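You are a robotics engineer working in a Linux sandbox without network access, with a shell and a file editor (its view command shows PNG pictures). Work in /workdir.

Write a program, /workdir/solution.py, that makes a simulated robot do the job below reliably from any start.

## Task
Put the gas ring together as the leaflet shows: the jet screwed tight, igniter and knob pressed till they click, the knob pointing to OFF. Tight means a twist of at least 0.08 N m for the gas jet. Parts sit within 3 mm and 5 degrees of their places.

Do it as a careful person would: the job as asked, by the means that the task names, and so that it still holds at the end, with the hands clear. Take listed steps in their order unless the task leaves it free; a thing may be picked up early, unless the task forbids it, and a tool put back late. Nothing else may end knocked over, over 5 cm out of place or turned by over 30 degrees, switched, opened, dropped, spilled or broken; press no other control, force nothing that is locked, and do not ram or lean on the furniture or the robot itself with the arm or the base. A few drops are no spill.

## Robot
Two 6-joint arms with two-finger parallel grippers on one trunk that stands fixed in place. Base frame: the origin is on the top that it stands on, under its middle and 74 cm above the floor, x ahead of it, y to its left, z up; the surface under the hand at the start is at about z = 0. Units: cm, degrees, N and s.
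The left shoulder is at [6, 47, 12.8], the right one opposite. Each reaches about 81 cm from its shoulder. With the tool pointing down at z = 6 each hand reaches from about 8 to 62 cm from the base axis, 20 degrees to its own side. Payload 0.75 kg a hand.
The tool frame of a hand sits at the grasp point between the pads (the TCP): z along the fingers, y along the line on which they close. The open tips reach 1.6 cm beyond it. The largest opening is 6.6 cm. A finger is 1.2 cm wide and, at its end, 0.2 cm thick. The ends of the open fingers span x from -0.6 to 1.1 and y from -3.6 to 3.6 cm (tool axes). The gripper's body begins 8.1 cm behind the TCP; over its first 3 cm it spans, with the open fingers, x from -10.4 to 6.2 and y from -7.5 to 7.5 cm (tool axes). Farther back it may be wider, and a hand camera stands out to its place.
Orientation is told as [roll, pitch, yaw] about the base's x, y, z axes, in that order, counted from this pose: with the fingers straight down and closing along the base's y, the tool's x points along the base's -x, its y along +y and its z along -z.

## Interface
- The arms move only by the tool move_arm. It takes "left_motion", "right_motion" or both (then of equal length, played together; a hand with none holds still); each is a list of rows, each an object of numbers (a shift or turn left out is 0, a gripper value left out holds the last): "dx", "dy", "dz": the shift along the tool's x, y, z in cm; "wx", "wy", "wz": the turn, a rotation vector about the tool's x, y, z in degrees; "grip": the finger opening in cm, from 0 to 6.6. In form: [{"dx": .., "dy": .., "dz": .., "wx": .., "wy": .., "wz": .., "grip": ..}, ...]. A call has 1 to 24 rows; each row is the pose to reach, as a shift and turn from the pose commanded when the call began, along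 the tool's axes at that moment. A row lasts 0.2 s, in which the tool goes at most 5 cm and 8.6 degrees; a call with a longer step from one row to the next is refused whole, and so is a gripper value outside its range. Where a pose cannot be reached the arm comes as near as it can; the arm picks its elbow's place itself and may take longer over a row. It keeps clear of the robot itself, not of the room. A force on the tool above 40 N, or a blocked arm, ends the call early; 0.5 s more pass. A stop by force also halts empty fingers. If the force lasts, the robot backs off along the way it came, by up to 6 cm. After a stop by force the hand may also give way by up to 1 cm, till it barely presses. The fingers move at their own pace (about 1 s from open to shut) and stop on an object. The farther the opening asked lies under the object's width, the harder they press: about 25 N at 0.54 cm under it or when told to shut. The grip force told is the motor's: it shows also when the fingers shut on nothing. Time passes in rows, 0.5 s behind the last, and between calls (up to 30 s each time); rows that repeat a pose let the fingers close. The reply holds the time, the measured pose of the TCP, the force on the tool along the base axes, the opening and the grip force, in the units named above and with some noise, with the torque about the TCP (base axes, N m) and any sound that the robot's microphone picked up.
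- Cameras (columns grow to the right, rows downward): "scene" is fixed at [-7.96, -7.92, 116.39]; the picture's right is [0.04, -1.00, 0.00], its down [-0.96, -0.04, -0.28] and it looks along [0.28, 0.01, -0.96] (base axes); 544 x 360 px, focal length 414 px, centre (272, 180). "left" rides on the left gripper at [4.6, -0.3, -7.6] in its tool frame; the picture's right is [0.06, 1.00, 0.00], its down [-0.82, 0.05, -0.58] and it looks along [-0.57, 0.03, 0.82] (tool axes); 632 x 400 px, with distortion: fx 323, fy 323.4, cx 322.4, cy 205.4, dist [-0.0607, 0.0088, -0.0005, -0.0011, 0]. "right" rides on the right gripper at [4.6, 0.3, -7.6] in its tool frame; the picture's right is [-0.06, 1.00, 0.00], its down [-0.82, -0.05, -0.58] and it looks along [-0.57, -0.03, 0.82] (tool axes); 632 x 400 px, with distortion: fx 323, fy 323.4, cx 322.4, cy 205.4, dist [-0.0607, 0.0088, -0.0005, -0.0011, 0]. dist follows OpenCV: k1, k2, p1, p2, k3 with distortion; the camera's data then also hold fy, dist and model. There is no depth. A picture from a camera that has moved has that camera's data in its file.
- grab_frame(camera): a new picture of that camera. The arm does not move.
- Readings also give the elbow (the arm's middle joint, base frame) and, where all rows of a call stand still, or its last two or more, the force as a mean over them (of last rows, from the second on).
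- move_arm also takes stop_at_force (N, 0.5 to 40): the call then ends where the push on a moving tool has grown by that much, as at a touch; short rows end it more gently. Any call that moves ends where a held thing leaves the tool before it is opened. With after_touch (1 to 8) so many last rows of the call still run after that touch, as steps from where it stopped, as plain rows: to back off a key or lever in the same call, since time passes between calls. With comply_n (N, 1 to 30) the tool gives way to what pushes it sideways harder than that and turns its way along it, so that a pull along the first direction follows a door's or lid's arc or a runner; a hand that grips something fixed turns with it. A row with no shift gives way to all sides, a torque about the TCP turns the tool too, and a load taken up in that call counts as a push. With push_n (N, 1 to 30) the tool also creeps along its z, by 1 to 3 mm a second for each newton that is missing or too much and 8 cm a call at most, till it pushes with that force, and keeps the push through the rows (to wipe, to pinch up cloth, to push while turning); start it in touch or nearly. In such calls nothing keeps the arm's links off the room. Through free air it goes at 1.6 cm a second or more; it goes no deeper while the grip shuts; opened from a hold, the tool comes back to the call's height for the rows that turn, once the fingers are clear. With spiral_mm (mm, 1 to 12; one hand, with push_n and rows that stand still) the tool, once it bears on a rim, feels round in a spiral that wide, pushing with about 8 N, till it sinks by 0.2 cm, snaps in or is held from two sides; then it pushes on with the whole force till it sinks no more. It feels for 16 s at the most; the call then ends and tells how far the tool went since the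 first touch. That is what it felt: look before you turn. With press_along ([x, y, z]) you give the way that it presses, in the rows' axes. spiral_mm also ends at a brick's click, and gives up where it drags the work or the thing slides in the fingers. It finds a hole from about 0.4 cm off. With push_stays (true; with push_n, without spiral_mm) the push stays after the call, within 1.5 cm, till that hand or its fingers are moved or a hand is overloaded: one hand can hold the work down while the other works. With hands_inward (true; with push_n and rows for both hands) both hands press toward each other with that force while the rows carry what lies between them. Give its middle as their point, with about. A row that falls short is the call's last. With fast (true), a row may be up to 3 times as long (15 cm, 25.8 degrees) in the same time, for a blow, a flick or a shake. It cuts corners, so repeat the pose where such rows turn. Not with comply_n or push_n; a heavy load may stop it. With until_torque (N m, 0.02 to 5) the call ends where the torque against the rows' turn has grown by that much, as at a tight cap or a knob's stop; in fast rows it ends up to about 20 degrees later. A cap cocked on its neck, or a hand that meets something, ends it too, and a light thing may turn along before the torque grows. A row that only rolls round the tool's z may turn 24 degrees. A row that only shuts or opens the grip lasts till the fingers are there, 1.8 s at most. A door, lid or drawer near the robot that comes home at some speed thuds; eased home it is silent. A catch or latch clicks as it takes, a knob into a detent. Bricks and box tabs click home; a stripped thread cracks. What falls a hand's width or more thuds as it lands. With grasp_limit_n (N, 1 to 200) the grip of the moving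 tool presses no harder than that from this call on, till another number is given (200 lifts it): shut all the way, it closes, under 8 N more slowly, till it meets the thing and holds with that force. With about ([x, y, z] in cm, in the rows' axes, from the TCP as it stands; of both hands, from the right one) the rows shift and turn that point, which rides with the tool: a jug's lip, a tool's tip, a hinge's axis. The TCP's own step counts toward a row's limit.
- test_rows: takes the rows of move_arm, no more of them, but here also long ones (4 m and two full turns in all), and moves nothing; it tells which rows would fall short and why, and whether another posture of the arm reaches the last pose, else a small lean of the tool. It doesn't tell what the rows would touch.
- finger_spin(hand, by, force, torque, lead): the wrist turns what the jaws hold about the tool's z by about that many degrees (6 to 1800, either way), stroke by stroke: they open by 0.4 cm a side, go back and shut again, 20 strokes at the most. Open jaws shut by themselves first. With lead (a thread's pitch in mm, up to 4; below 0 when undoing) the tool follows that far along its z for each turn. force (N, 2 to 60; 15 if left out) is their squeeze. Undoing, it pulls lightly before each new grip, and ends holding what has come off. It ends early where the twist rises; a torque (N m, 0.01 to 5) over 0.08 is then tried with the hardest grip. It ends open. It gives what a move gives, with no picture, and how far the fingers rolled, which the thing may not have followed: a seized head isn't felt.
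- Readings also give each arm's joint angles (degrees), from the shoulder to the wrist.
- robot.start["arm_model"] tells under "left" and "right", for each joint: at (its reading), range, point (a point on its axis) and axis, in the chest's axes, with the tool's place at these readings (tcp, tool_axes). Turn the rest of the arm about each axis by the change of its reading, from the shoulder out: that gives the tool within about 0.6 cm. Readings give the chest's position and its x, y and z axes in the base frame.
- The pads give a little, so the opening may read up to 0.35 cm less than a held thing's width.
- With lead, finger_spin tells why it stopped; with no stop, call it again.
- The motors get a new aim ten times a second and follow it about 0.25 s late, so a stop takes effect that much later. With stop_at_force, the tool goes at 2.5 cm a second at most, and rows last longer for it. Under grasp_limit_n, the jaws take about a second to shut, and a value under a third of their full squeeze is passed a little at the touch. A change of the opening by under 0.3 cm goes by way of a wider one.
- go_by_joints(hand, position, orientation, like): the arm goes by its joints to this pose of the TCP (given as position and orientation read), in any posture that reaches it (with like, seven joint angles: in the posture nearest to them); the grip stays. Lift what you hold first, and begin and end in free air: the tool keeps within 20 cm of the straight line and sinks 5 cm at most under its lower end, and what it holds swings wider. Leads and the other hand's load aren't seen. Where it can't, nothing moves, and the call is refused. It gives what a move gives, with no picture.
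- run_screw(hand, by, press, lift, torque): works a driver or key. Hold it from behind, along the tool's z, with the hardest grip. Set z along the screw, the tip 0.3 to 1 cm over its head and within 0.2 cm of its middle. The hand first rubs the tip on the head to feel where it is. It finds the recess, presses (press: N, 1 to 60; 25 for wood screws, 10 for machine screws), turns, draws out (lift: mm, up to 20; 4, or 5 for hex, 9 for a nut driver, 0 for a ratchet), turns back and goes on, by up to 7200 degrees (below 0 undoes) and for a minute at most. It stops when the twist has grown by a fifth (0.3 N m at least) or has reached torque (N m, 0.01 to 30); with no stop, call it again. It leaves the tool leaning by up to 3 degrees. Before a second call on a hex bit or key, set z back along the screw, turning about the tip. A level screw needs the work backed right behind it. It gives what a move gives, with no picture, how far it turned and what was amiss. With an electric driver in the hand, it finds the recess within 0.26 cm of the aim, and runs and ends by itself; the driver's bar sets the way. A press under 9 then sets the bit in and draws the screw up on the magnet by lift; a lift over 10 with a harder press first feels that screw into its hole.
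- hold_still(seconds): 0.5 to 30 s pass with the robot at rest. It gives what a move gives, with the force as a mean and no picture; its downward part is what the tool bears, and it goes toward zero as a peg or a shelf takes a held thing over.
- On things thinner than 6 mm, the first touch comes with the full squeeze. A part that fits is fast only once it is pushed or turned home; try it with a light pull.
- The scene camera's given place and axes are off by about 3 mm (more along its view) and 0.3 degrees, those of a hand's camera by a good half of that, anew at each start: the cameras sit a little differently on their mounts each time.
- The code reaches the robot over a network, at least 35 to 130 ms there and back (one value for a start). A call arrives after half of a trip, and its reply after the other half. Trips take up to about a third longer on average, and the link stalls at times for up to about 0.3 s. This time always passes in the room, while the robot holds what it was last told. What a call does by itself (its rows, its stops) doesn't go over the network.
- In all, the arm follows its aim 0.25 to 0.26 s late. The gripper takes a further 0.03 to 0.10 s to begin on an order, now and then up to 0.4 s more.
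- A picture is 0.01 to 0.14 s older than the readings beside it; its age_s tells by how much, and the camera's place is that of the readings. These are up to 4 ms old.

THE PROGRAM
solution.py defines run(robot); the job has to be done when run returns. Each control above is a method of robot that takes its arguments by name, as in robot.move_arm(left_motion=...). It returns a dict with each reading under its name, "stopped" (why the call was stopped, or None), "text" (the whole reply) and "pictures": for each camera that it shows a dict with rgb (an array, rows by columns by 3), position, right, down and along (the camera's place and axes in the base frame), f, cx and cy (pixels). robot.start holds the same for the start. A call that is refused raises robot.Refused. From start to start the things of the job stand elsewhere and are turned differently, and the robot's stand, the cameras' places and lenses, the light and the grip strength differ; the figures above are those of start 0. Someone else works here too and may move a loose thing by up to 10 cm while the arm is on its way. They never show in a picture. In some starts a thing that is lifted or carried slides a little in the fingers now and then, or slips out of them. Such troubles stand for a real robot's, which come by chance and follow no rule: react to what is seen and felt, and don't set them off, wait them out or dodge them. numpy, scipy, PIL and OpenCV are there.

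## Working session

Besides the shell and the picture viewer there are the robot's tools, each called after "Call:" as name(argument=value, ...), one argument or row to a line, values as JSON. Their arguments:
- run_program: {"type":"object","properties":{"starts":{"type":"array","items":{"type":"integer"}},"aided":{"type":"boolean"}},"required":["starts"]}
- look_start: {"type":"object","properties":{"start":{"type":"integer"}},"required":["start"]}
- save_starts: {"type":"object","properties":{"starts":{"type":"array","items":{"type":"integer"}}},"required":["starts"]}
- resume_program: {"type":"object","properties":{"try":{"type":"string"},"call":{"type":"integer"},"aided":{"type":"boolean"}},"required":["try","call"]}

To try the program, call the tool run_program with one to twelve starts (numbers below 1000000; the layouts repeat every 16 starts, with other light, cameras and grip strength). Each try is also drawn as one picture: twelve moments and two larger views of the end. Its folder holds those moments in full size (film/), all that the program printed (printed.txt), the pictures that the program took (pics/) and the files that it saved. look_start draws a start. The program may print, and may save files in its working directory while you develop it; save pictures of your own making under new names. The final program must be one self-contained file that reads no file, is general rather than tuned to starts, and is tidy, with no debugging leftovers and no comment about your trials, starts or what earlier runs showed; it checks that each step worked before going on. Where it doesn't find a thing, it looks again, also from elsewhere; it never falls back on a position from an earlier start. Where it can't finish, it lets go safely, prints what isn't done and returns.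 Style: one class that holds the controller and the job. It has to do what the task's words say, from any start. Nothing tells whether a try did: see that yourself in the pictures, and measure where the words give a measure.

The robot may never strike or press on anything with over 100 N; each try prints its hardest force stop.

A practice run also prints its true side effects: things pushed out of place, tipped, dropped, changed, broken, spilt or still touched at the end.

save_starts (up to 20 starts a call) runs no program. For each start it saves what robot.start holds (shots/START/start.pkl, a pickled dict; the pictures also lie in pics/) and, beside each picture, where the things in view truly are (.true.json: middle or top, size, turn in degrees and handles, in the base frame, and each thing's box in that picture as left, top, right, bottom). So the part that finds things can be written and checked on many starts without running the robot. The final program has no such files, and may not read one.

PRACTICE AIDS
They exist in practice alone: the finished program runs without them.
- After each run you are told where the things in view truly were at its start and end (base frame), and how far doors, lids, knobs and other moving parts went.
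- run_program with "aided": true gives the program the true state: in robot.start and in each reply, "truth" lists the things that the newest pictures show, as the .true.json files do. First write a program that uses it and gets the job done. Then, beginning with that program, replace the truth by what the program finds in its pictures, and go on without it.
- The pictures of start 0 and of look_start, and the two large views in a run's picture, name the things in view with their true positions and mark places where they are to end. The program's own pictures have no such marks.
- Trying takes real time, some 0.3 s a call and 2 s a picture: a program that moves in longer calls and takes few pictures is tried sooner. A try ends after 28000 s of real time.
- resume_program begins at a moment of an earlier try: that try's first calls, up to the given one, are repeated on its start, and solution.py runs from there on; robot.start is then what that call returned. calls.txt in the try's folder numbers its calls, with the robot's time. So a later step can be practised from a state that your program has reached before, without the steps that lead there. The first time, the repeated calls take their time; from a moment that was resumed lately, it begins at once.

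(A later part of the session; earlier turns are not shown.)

View /workdir/v/a.png

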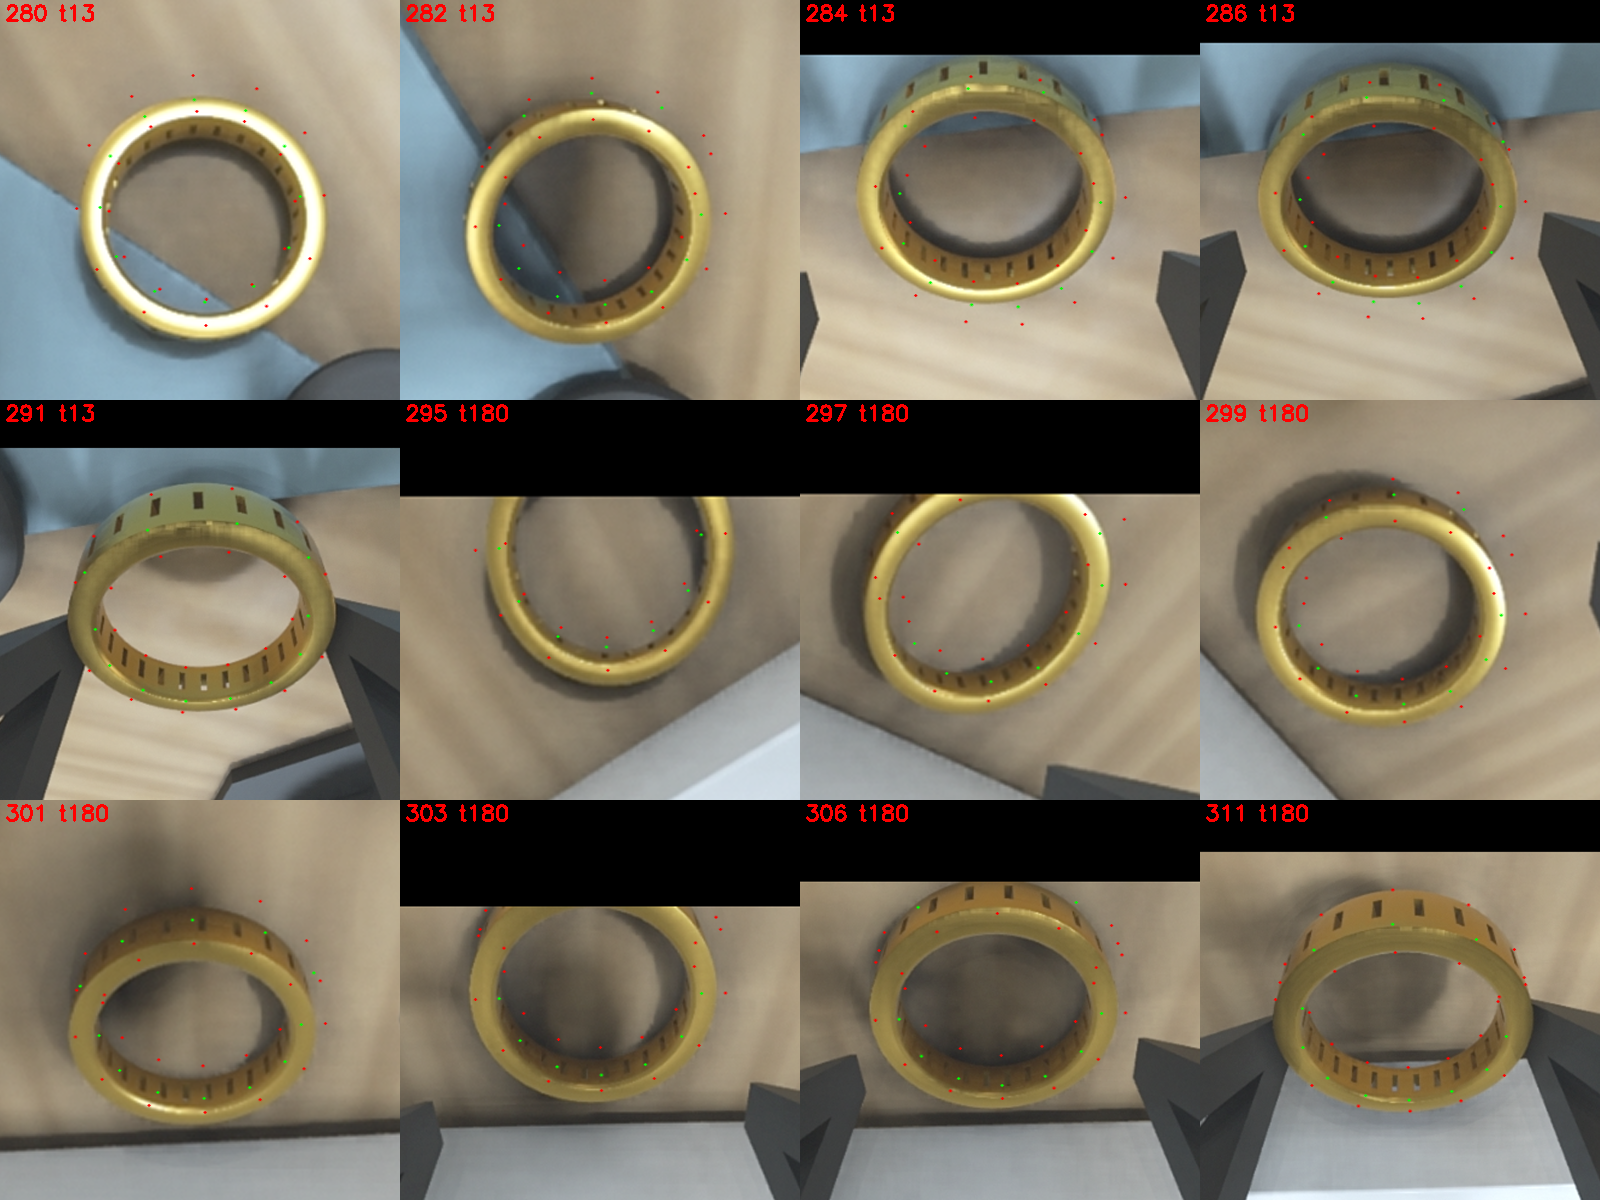

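```bash
cd /workdir; sed -n '/CHECKPOINT 74/,/twist/p' runs/033_start0/log.txt | grep -v "^     base" | cut -c1-150 | head -24; sed -n '/CHECKPOINT 418/,$p' runs/033_start0/log.txt | grep -v "^     base" | cut -c1-210;  sed -n '/CHECKPOINT 389/,/CHECKPOINT 456/p' runs/033_start8/log.txt | grep -v "^     base\|^  load" | cut -c1-170; grep -A3 "CHECKPOINT 188" runs/033_start15/log.txt | cut -c1-150
```

```text
CHECKPOINT 74 gas jet t=141 real=240
  tell_ends [-0.04 -0.96 0.27] [0.06 0.97 -0.25] #80
located gas jet #80 [23.40 38.58 1.13] err[0.34 -0.52 0.13] T105/89
approach gas jet left tilt -90 cost 4.2 pad [0.35 1.05] goal [24.51 -1.32 6.28] T20 real=286
  down q0.40 err[0.52 0.02 0.10] T104/89 miss [0.39 -0.00 1.89 -0.03 -0.09 -0.21] #84 F[0.30 0.40 1.20] w3.42
!! TROUBLE in try_part #84 the gas jet is not where it was
  tell_ends [-0.04 -0.98 0.19] [0.08 0.98 -0.18] #91
located gas jet #91 [23.43 38.93 1.06] err[0.40 -0.16 0.11] T100/89
approach gas jet left tilt -90 cost 4.8 pad [0.35 1.05] goal [24.51 -1.32 6.28] T20 real=326
  down q0.49 err[0.51 -0.09 0.17] T100/89 miss [-0.10 -0.05 -0.06 0.30 0.35 -0.20] #102 F[-4.00 -1.30 11.40] w3.28
  load q0.43 s0.53 [-0.10 0.02 0.33 -0.00 -6.05 0.45] err[0.49 -0.02 -0.21] T94/89 #105 F[-0.30 -0.10 -1.70] w1.58
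  load q0.54 s0.62 [-0.00 -0.01 -0.02 -0.02 -1.57 0.66] err[0.62 -0.19 -0.02] T18/15 #107 F[-0.40 3.20 1.00] w1.58
  lowered 0.53 [0.13 -0.00 0.54 -0.25 -0.17 0.16] #111 F[-1.40 3.20 7.80] w1.58 TRUE [-12.40 4.80 0.55] y178.0 t17
INSPECT gas jet #118 q0.78 SEEN [-12.63 5.00 0.59] y149.9 t0.6 TRUE [-12.70 4.90 0.45] y179.0 t0 False
located gas jet #118 [24.32 -1.18 6.21] err[0.31 -0.07 0.14] T1/0
approach gas jet right tilt 0 cost 0.4 pad [0.   1.05] goal [36.94 -6.18 5.62] T0 real=379
  down q0.76 err[0.30 -0.14 0.06] T0/0 miss [-0.05 0.07 -0.18 0.04 -0.14 -0.10] #130 F[0.50 3.10 -1.30] w3.38
  load q0.73 s0.86 [-0.03 -0.01 -0.01 -0.10 0.49 -0.01] err[0.21 -0.14 0.10] T1/0 #133 F[0.10 0.30 -1.50] w1.59
  load q0.60 s0.70 [-0.03 -0.00 0.05 -0.06 -0.89 -0.00] err[0.24 -0.16 -0.00] T1/1 #135 F[-1.60 -2.50 0.10] w1.59
      SEEN [0.17 0.01 3.01] y119.6 t0.9 TRUE [0.10 0.00 3.05] y149.0 t1
  load q0.71 s0.92 [0.01 -0.00 -0.01 0.09 -0.08 0.00] err[0.18 -0.21 0.07] T0/0 #138 F[0.00 0.80 0.90] w1.59
      SEEN [-0.01 -0.03 1.39] y120.3 t0.3 TRUE [0.00 0.00 1.35] y149.0 t0
  lined up [0.03 0.02 0.98 -0.44 -0.27 -0.16] #140 F[0.70 -0.20 -0.10] w1.59
  lowered -0.04 [0.02 0.03 -0.04 -0.03 0.08 -0.04] #142 F[-2.00 -2.70 9.10] w1.59 TRUE [0.00 0.00 0.35] y149.0 t0
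CHECKPOINT 418 control knob t=623 real=990
located control knob #423 [15.88 32.58 0.22] err[0.49 -0.22 0.17] T1/0 y0
approach control knob left tilt 25 cost 1.6 pad [0.35 1.05] goal [24.43 -6.24 6.20] T0 real=1003
  down q0.77 err[0.50 -0.20 0.12] T0/0 y0 miss [-0.05 0.12 0.04 0.23 0.16 -0.29] #434 F[1.70 -0.30 4.20] w3.17
  load q0.76 s0.91 [0.06 0.01 0.06 0.56 -0.23 -1.67] err[0.43 -0.13 0.16] T1/1 y-0 #437 F[-0.90 -0.10 -1.40] w1.31
  load q0.75 s0.91 [-0.01 0.00 -0.01 0.10 0.17 -0.01] err[0.26 -0.09 -0.03] T1/1 y0 #440 F[0.40 -0.70 1.40] w1.31
      SEEN [-1.32 0.02 3.51] y-1.0 t0.9 TRUE [-1.30 0.10 3.25] y-1.0 t1
  load q0.73 s0.90 [0.00 0.00 -0.00 0.18 -0.01 -0.12] err[0.28 -0.04 -0.06] T3/3 y0 #445 F[0.00 0.70 -0.50] w1.31
      SEEN [-0.04 -0.00 1.95] y0.2 t2.8 TRUE [-0.10 0.00 1.85] y0.0 t3
  lined up [-0.02 -0.11 1.89 -0.22 -2.61 -0.38] #454 F[-1.20 0.40 -0.30] w1.31
  lowered 1.33 [-0.70 -0.13 1.34 -0.11 -0.23 -0.95] #456 F[0.30 -1.70 8.90] w1.32 TRUE [-0.70 -0.10 1.25] y-1.0 t5
    #457 t=695.1 ['the left tool went since the first touch: [-0.74, 0.24, -0.69]']
  SPIRAL [-0.76 0.23 -0.69 0.35 0.43 -2.69] #457 F[-1.50 0.30 2.10] w1.30 TRUE [-1.50 0.10 0.75] y2.0 t34
  press_home False #457 F[-1.50 0.30 2.10] w1.30
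  load q0.49 s0.60 [0.24 -0.02 -0.24 0.97 18.09 -5.46] err[0.37 -0.09 0.20] T18/34 y0 #460 F[0.40 2.00 -0.50] w1.30
      SEEN [-0.25 0.68 2.64] y3.0 t17.8 TRUE [-0.40 0.80 2.35] y3.0 t34
  load q0.60 s0.72 [-0.06 -0.01 0.06 -1.49 0.61 -2.15] err[0.44 -0.12 0.16] T2/15 y1 #464 F[-0.80 3.50 -0.60] w1.30
      SEEN [-0.08 0.02 1.88] y2.0 t1.4 TRUE [-0.30 0.10 1.65] y1.0 t15
  lined up [-0.04 0.03 1.50 -0.53 -0.05 0.00] #468 F[-1.20 0.50 -0.80] w1.30
  lowered 1.34 [-0.09 -0.18 1.34 -0.77 -0.32 -0.12] #469 F[-3.40 8.10 4.20] w1.30 TRUE [-0.30 -0.10 1.25] y-1.0 t16
    #470 t=710.0 ['the left tool went since the first touch: [0.1, 0.12, -0.61]', 'stopped in row 2 (left hand): it sank and bears again, or is held from two sides; the commanded pose is now the measured one']
  SPIRAL [0.10 0.10 -0.64 -0.00 0.00 0.13] #470 F[1.00 -2.50 3.50] w1.30 TRUE [-0.20 0.00 0.65] y0.0 t12
  press_home False #470 F[1.00 -2.50 3.50] w1.30
  load q0.64 s0.81 [-0.06 0.01 0.01 0.69 0.37 -0.57] err[0.27 -0.11 0.02] T1/11 y1 #473 F[-0.80 1.20 -0.80] w1.30
      SEEN [-0.10 0.08 3.10] y0.7 t0.8 TRUE [-0.20 0.20 2.95] y0.0 t11
  load q0.64 s0.82 [-0.00 0.00 0.00 -0.01 -0.33 -0.09] err[0.35 -0.15 0.07] T0/11 y1 #476 F[-0.60 -0.80 2.00] w1.30
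      SEEN [-0.02 -0.03 1.88] y-0.1 t0.5 TRUE [-0.20 0.10 1.75] y-1.0 t11
  lined up [-0.02 0.02 1.74 0.38 0.52 0.09] #482 F[0.50 -3.00 -0.90] w1.30
  lowered 0.71 [0.00 -0.07 0.71 -0.24 -0.18 0.10] #485 F[0.70 -6.60 3.60] w1.30 TRUE [-0.20 0.00 0.65] y0.0 t11
    #486 t=729.9 ['the left tool went since the first touch: [0.13, 0.02, -0.63]', 'heard: snap', 'stopped in row 2 (left hand): it sank and bears again, or is held from two sides; the commanded pose is now the
  SPIRAL [0.11 0.02 -0.62 -0.86 -0.36 0.15] #486 F[-0.60 0.30 0.20] w1.28 TRUE [-0.00 0.00 0.05] y1.0 t1
  press_home True #486 F[-0.60 0.30 0.20] w1.28
INSPECT control knob #490 q0.81 SEEN [0.03 0.03 0.17] y1.4 t1.6 TRUE [-0.00 0.00 0.05] y1.0 t0 True
INSPECT burner cover #495 q0.55 SEEN [0.09 0.09 0.13] y104.9 t1.1 TRUE [0.10 0.10 0.05] y29.0 t0 True
located burner cover #495 [37.00 -6.12 8.18] err[0.21 -0.21 0.08] T1/0
INSPECT pan support #499 q0.83 SEEN [0.01 -0.04 0.03] y0.2 t0.1 TRUE [0.00 0.00 0.04] y180.0 t0 True
located pan support #499 [36.93 -6.24 6.15] err[0.24 -0.24 -0.01] T0/0 y0
END t=752 real=1261 calls 500 cpu=98 mem=282 8
CHECKPOINT 389 pan support t=592 real=902
located pan support #394 [36.56 30.06 0.50] err[-0.21 0.00 -0.16] T4/3 y-1
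approach pan support left tilt -10 cost 1.0 pad [0.35 1.05] goal [29.74 -6.47 6.12] T0 real=913
  down q0.74 err[-0.21 0.01 -0.15] T4/3 y-1 miss [0.08 -0.08 0.00 -0.21 -0.28 -0.24] #405 F[2.80 -1.00 -0.80] w6.19
      SEEN [-0.10 -0.29 2.55] y-0.1 t0.2 TRUE [-0.19 -0.35 2.24] y0.0 t1
      SEEN [0.03 -0.10 0.98] y0.2 t2.0 TRUE [0.01 -0.24 0.84] y0.0 t2
  lined up [-0.01 -0.04 0.56 1.78 0.50 0.14] #429 F[-2.00 6.90 -6.00] w4.78
  lowered 0.55 [0.01 -0.16 0.53 -0.34 0.22 0.18] #430 F[0.30 -0.80 3.20] w4.78 TRUE [0.01 -0.24 0.44] y0.0 t0
    #431 t=642.2 ['the left tool went since the first touch: [0.02, 0.14, -0.16]', 'stopped in row 2 (left hand): it sank and bears again, or is held from two sides; the 
  SPIRAL [0.02 0.16 -0.17 -1.43 -0.33 0.38] #431 F[0.80 -0.50 -0.20] w4.78 TRUE [0.01 -0.14 0.24] y0.0 t1
      SEEN [0.01 0.05 0.28] y0.3 t1.2 TRUE [0.01 -0.14 0.24] y0.0 t1
  press_home False #432 F[0.80 -0.50 -0.20] w4.78
      SEEN [-0.15 0.13 1.57] y0.6 t1.9 TRUE [-0.10 -0.04 1.44] y0.0 t1
      SEEN [-0.05 -0.11 0.94] y0.2 t0.3 TRUE [-0.09 -0.24 0.84] y0.0 t1
  lined up [0.06 -0.04 0.70 2.00 0.24 -0.00] #449 F[-1.20 7.20 -5.10] w4.79
  lowered 0.58 [0.06 -0.19 0.55 -0.49 0.28 -0.13] #450 F[1.00 -1.60 2.80] w4.79 TRUE [0.11 -0.24 0.44] y0.0 t0
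    #451 t=672.4 ['the left tool went since the first touch: [-0.21, 0.24, -0.52]', 'stopped in row 2 (left hand): it sank and bears again, or is held from two sides; the
  SPIRAL [-0.23 0.25 -0.53 -2.07 -0.71 1.02] #451 F[1.50 -1.90 -2.00] w4.81 TRUE [-0.10 0.06 0.04] y0.0 t0
      SEEN [-0.09 0.18 0.02] y-0.1 t0.6 TRUE [-0.10 0.06 0.04] y0.0 t0
  press_home True #452 F[1.50 -1.90 -2.00] w4.81
INSPECT pan support #456 q0.71 SEEN [-0.04 0.08 0.08] y-0.1 t0.1 TRUE [-0.10 0.06 0.04] y0.0 t0 True
CHECKPOINT 456 control knob t=676 real=1107
CHECKPOINT 188 igniter t=330 real=523
located igniter #193 [22.82 52.85 0.19] err[0.18 0.11 -0.29] T89/90
!! TROUBLE in try_part #193 the igniter cannot be gripped where it lies
located igniter #197 [22.68 52.86 0.10] err[0.05 0.11 -0.41] T90/90
```

```bash
cd /workdir && ls && wc -l src/*.py
```

```text
B.pkl
R.pkl
__pycache__
ba0.pkl
ba0.py
baseP.pkl
basefits2.pkl
bound.pkl
build.py
dev.py
dev_solution.py
ds.py
e_sink.py
ed.py
exp.py
exp2.py
final.py
layouts.pkl
lib0.py
lib1.py
mont.py
mount.pkl
pics
runs
rv.py
shapefit.py
shots
solution.py
src
src_bak1
start0
summ.sh
t1.py
t10.py
t11.py
t12.py
t13.py
t14.py
t15.py
t16.py
t17.py
t18.py
t19.py
t2.py
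t20.py
t21.py
t22.py
t23.py
t24.py
t25.py
t26.py
t27.py
t28.py
t29.py
t3.py
t30.py
t31.py
t32.py
t33.py
t34.py
t35.py
t36.py
t37.py
t38.py
t39.py
t4.py
t40.py
t41.py
t42.py
t43.py
t44.py
t45.py
t46.py
t47.py
t48.py
t49.py
t5.py
t50.py
t51.py
t52.py
t53.py
t54.py
t6.py
t7.py
t8.py
t9.py
v
   279 src/a_geom.py
    64 src/b_kin.py
   163 src/c_models.py
   116 src/d_vision.py
   100 src/d_world.py
   171 src/d_xfind.py
   272 src/e_ctrl.py
   204 src/f_plan.py
   122 src/g_see.py
   291 src/g_survey.py
   301 src/h_job.py
     4 src/z_run.py
  2087 total
```

```bash
cd /workdir && cat src/h_job.py
```

```text
    # ------------------------------------------------------------ taking and leaving parts

    def approach(self, name, plan, level=None):
        """Brings the open fingers round the part, and looks at it twice on the way.
        With level, the part is known to stand with these axes."""
        hand, T = plan.hand, self.places[name] @ plan.tool
        up = self.way_up(T)
        self.travel(hand, shifted(T, HOVER * up), plan.hold.opening)
        for height, distance, tries in ((1.9, 1.3, 3), (0, 0.4, 3)):
            view = self.look(hand)
            start = self.slid_to_fit(name, self.places[name], view, distance)[1]
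            fit = self.refine(name, start, [view], (0.3, 0.3, 0.12, *[0.1 if level else 2] * 2, 3))
            if fit.quality < 0.4:
                raise Trouble("the %s is not where it was" % name)
            self.places[name] = fit.T
            T = fit.T @ plan.tool
            if not self.glide(hand, shifted(T, height * up), 0.5 if height == 0 else 1.0) or self.tool(hand)[2, 3] > T[2, 3] + height + 0.45:
                raise Trouble("the %s hand met something on its way down" % hand)
            self.steer(hand, shifted(T, height * up), plan.hold.pad, 0.08, 0.12 if height == 0 else 0.4, tries)

    def shut_on(self, hand, grip):
        """Shuts the fingers. True if they stop at the width of this grip; else they open again."""
        if abs(self.set_grip(hand, 0) + 0.13 - grip.width) < 0.3 + 0.02 * grip.width:
            return True
        self.set_grip(hand, grip.opening)
        return False

    def pick(self, name, plan):
        """Grips the part, lifts it and sees how it sits in the fingers."""
        hand, grip = plan.hand, plan.hold
        self.tried.append((hand, (self.places[name] @ plan.tool)[:3, 1]))
        self.approach(name, plan)
        if not self.shut_on(hand, grip):
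            raise Trouble("the fingers did not close on the %s" % name)
        origin = self.places.pop(name)
        in_tool = inverse(self.tool(hand)) @ origin
        in_tool[1, 3] -= apply(in_tool @ plan.tool, grip.pad)[1]
        self.load[hand] = Record(name=name, hold=grip, in_tool=in_tool, origin=origin, base=None)
        self.handled.add(name)
        self.clicked.discard(name)
        if not self.glide(hand, shifted(self.tool(hand), 3 * EZ)):
            raise Trouble("the %s did not come up" % name)
        self.measure_load(hand, self.look(hand))

    def lower(self, hand, goal):
        """Goes down to the tool pose goal in short steps. Returns how far above it the hand has come to rest."""
        def above():
            return self.tool(hand)[2, 3] - goal[2, 3]

        aim = max(above() - 0.65, -0.15)
        going = self.glide(hand, shifted(goal, aim * EZ), 0.3)
        while going and above() - aim < 0.33 and aim > -0.1:
            step = min(0.35, aim + 0.15)
            going, aim = self.push(hand, step), aim - step
        return above()

    def withdraw(self, hand, height=3.5):
        """Takes the hand up and off what lies between its fingers."""
        if self.command_known[hand]:
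            self.glide(hand, shifted(self.tool(hand), height * self.way_up(self.tool(hand))))
        else:
            self.push(hand, -height - 0.5, 1.0)
            self.relax(hand)

    def release(self, hand):
        if self.command_known[hand]:
            self.relax(hand)
        load, self.load[hand] = self.load[hand], None
        self.places[load.name] = self.tool(hand) @ load.in_tool
        self.set_grip(hand, min(load.hold.width + 0.8, WIDE))
        self.withdraw(hand)

    def bring(self, hand, goals, height):
        """Carries the held part to that height over the best of the goals. Returns the pose that it is to have there."""
        load = self.load[hand]
        ending = self.plan_ending(hand, load.name, inverse(load.in_tool), load.hold, goals)
        if ending is None:
            raise Trouble("the %s cannot be set down as it is held" % load.name)
        self.travel(hand, shifted(ending.pose @ inverse(load.in_tool), height * EZ))
        return ending.pose

    def set_down(self, hand, goals):
        """Sets the held part down in a free place."""
        load, place = self.load[hand], self.bring(hand, goals, 2.8)
        self.measure_load(hand, self.look(hand))
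        goal = place @ inverse(load.in_tool)
        self.glide(hand, shifted(goal, 0.7 * EZ))
        self.lower(hand, shifted(goal, -0.6 * EZ))
        self.release(hand)

    # ------------------------------------------------------------ fitting parts

    def seat(self, name):
        return self.base @ pose(PARTS[name].seat)

    def offset(self, name, T=None):
        """How far the part is from its seat: sideways, in height, in tilt and in turn."""
        off = inverse(self.seat(name)) @ (self.places[name] if T is None else T)
        turn = 0 if PARTS[name].round else min(abs(wrap(heading(off[:2, 0]) - turn)) for turn in PARTS[name].turns)
        return Record(aside=np.linalg.norm(apply(off, PARTS[name].middle)[:2]), above=off[2, 3], tilt=tilt_of(off), turn=turn)

    def levelled(self, name):
        """The pose of a part that sits in its seat, freed of the errors in height and tilt."""
        off = inverse(self.seat(name)) @ self.places[name]
        return self.seat(name) @ on_table((*apply(off, PARTS[name].middle)[:2], heading(off[:2, 0])))

    def in_place(self, name):
        off = self.offset(name)
        if name in CLICKING:
            return name in self.clicked and off.aside < 0.3 and off.above < 0.35 and off.turn < 3.5
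        return off.aside < 0.22 and off.above < LOOSE.get(name, 0) + 0.22 and off.tilt < (6 if name == JET else 3.5) and off.turn < 3.2

    def see_both(self, hand):
        """Measures the held part and the base in one picture. Returns the base's pose as it shows there;
        where the part has come to hide it, the base is taken to stand where it was last seen."""
        load, view = self.load[hand], self.look(hand)
        self.measure_load(hand, view)
        seen = self.measure_base(view)
        load.base = load.base if seen is None else seen
        if load.base is None and load.name != BOWL:
            raise Trouble("the base does not show")
        return self.base if load.base is None else load.base

    def line_up(self, hand, on_base):
        """Steers the held part to just above the mouth of its seat. Returns the tool's pose with the part at on_base."""
        load, entry = self.load[hand], PARTS[self.load[hand].name].entry
        for height, within in ((0.65, 0.08), (0.3, 0.05), (0.3, 0.05)):
            target = self.see_both(hand) @ on_base
            goal, miss = target @ inverse(load.in_tool), difference(self.tool(hand) @ load.in_tool, target)
            if miss[2] > entry + height + 0.6 or np.linalg.norm(miss[3:5]) > 1.5 or np.linalg.norm(miss[:2]) > 0.5:
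                self.glide(hand, shifted(goal, (entry + height + 0.2) * EZ))
            self.steer(hand, shifted(goal, (entry + height) * EZ), load.in_tool[:3, 3], within, 0.2)
            if height < 0.5 and np.linalg.norm(miss[:2]) < 0.3:
                break
        return goal

    def feel_for_seat(self, hand, force):
        """Lets the part, which bears on a rim, feel round for its way down."""
        down = -self.command[hand][2, :3]
        self.play(hand, [self.command[hand]] * 2, push_n=force, spiral_mm=4, press_along=down.tolist())

    def press_home(self, hand, on_base):
        """Lowers the held part into its seat. True if it has clicked there, or is seen to sit."""
        load = self.load[hand]
        name, goal = load.name, shifted(self.line_up(hand, on_base), LOOSE.get(load.name, 0) * EZ)
        self.heard = ""
        if self.lower(hand, goal) > PARTS[name].home and "snap" not in self.heard:
            self.feel_for_seat(hand, 5)
        if name in CLICKING:
            for _ in range(5):
                if "snap" in self.heard or self.tool(hand)[2, 3] > goal[2, 3] + 0.35 or not self.push(hand, 0.25):
                    break
            if "snap" in self.heard:
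                self.clicked.add(name)
            return name in self.clicked
        seen = self.see_both(hand)
        off = self.offset(name, self.base @ inverse(seen) @ self.tool(hand) @ load.in_tool)
        return off.aside < (0.35 if name == JET else 0.6) and off.above < LOOSE.get(name, 0) + PARTS[name].home + 0.03

    def insert(self, hand):
        """Carries the held part to the base and puts it into its seat."""
        name, entry = self.load[hand].name, PARTS[self.load[hand].name].entry
        aim = self.seat(name)
        if name in GUIDES:
            aim = shifted(aim, 0.5 * (self.places[GUIDES[name]] - aim)[:3, 3] * (1, 1, 0))
        on_base = inverse(self.base) @ self.bring(hand, [aim], entry + 2.3)
        for _ in range(3):
            if self.press_home(hand, on_base):
                self.release(hand)
                self.inspect(name, [self.look(hand)])
                return
            self.withdraw(hand, entry + 1.0)
        raise Trouble("the %s does not go into its seat" % name)

    def carry(self, name):
        """Takes the part to its seat or, where one grip cannot do that, to a better place."""
        start, seat = self.places[name], self.seat(name)
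        plan = self.plan_move(name, start, [seat], limit=8.5)
        detour = None if plan else self.plan_detour(name, start, seat)
        plan = plan or detour or self.plan_move(name, start, [seat], limit=18)
        if plan is None:
            raise Trouble("the %s cannot be gripped where it lies" % name)
        self.pick(name, plan)
        if detour:
            self.set_down(plan.hand, [plan.goal])
        else:
            self.insert(plan.hand)

    def twist_jet(self, hand, degrees, step, **options):
        """One stroke: the wrist winds back, the fingers centre and shut on the jet, turn and open.
        Returns how far they turned, and whether the torque stopped them."""
        if not self.command_known[hand]:
            self.relax(hand)
        self.roll(hand, SIDE[hand] * self.joints(hand)[5] - STROKE / 2, 23)
        T = self.tool(hand)
        self.steer(hand, shifted(T, apply(self.places[JET], SPINNING.point) - apply(T, SPINNING.pad)), SPINNING.pad, 0.1, 0.15, 3)
        if not self.shut_on(hand, SPINNING):
            raise Trouble("the fingers did not close on the gas jet")
        before = self.joints(hand)[5]
        held = not self.roll(hand, degrees, step, **options)
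        self.set_grip(hand, SPINNING.width + 1.0)
        return abs(self.joints(hand)[5] - before), held

    def screw_jet(self):
        """Turns the jet, which rests on its stub, until it withstands the twist in one fresh grip after another.
        A stop by torque swings the wrist back a little, so the last strokes have none. True if the jet is then seen to be down."""
        above = np.clip(self.offset(JET).above, 0, LOOSE[JET])
        self.places[JET] = shifted(self.seat(JET), above * EZ)
        plan = self.plan_move(JET, self.places[JET], [self.places[JET]], [SPINNING], 25)
        if plan is None:
            raise Trouble("no hand can stand over the gas jet")
        hand, firm, held, done = plan.hand, 0, False, 0.0
        self.approach(JET, plan, True)
        for _ in range(16):
            if held:
                degrees, held = self.twist_jet(hand, 24, 3, until_torque=TIGHT)
                firm = firm + 1 if held else 0
            else:
                degrees, held = self.twist_jet(hand, STROKE, 12, until_torque=0.06)
            done += degrees
            self.places[JET] = shifted(self.seat(JET), max(above - LOOSE[JET] * done / THREAD, 0) * EZ)
            if firm >= (2 if done > 0.9 * THREAD else 4):
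                break
        for _ in range(2):
            self.twist_jet(hand, 15, 7.5)
        self.withdraw(hand)
        self.inspect(JET, [self.look(hand)])
        return firm >= 2 and self.offset(JET).above < 0.2

    # ------------------------------------------------------------ the job

    def attempt(self, step, *arguments):
        """Runs a step. Returns its result, or None if it ran into trouble."""
        try:
            return step(*arguments)
        except (Trouble, self.robot.Refused) as trouble:
            self.trouble = str(trouble)
            return None

    def put_aside(self, hand):
        """Frees the hand: it puts what it holds back where it was, or in a spare place."""
        load = self.load[hand]
        self.attempt(self.withdraw, hand, 2.0)
        if self.load[hand] and not self.over_base(load.origin):
            self.attempt(self.set_down, hand, [load.origin])
        if self.load[hand]:
            turns = [turned(EZ, turn) for turn in range(0, 360, 360 if PARTS[load.name].round else 30)]
            self.attempt(self.set_down, hand, [spot @ T for spot in itertools.islice(self.spare_places(load.name), 12) for T in turns])
        if self.load[hand]:
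            self.attempt(self.relax, hand)
            self.attempt(self.lower, hand, shifted(self.tool(hand), -self.tool(hand)[2, 3] * EZ))
        if self.load[hand]:
            self.attempt(self.release, hand)

    def recover(self):
        for hand in HANDS:
            if self.load[hand]:
                self.put_aside(hand)
            elif self.gap(hand, [self.joints(hand)], self.carried(hand), self.obstacles()) < 1.2:
                self.attempt(self.withdraw, hand)
        if self.base_lost:
            self.attempt(self.find_base)

    def try_part(self, name):
        """One go at a step of the leaflet. True if the step is then done."""
        self.locate(name)
        if not self.in_place(name):
            self.carry(name)
        return self.in_place(name) and (name != JET or self.screw_jet())

    def assemble(self, name):
        self.tried, self.searches = [], 0
        for _ in range(10):
            if self.attempt(self.try_part, name):
                self.fitted.append(name)
                self.places[name] = self.levelled(name)
                return True
            self.recover()
        return False

    def get_ready(self):
        self.find_base()
        self.calibrate()
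        self.survey()
        return True

    def still_in_place(self, name):
        self.locate(name)
        return self.in_place(name)

    def run(self):
        if any(self.attempt(self.get_ready) for _ in range(3)) and all(self.assemble(name) for name in PARTS):
            for name in (COVER, SUPPORT):
                if not self.attempt(self.still_in_place, name):
                    self.fitted.remove(name)
                    self.assemble(name)
        for hand in HANDS:
            self.attempt(self.park, hand)
        undone = [name for name in PARTS if name not in self.fitted]
        print("Not fitted: %s (%s)." % (", ".join(undone), self.trouble) if undone else "The gas ring is put together.")
```

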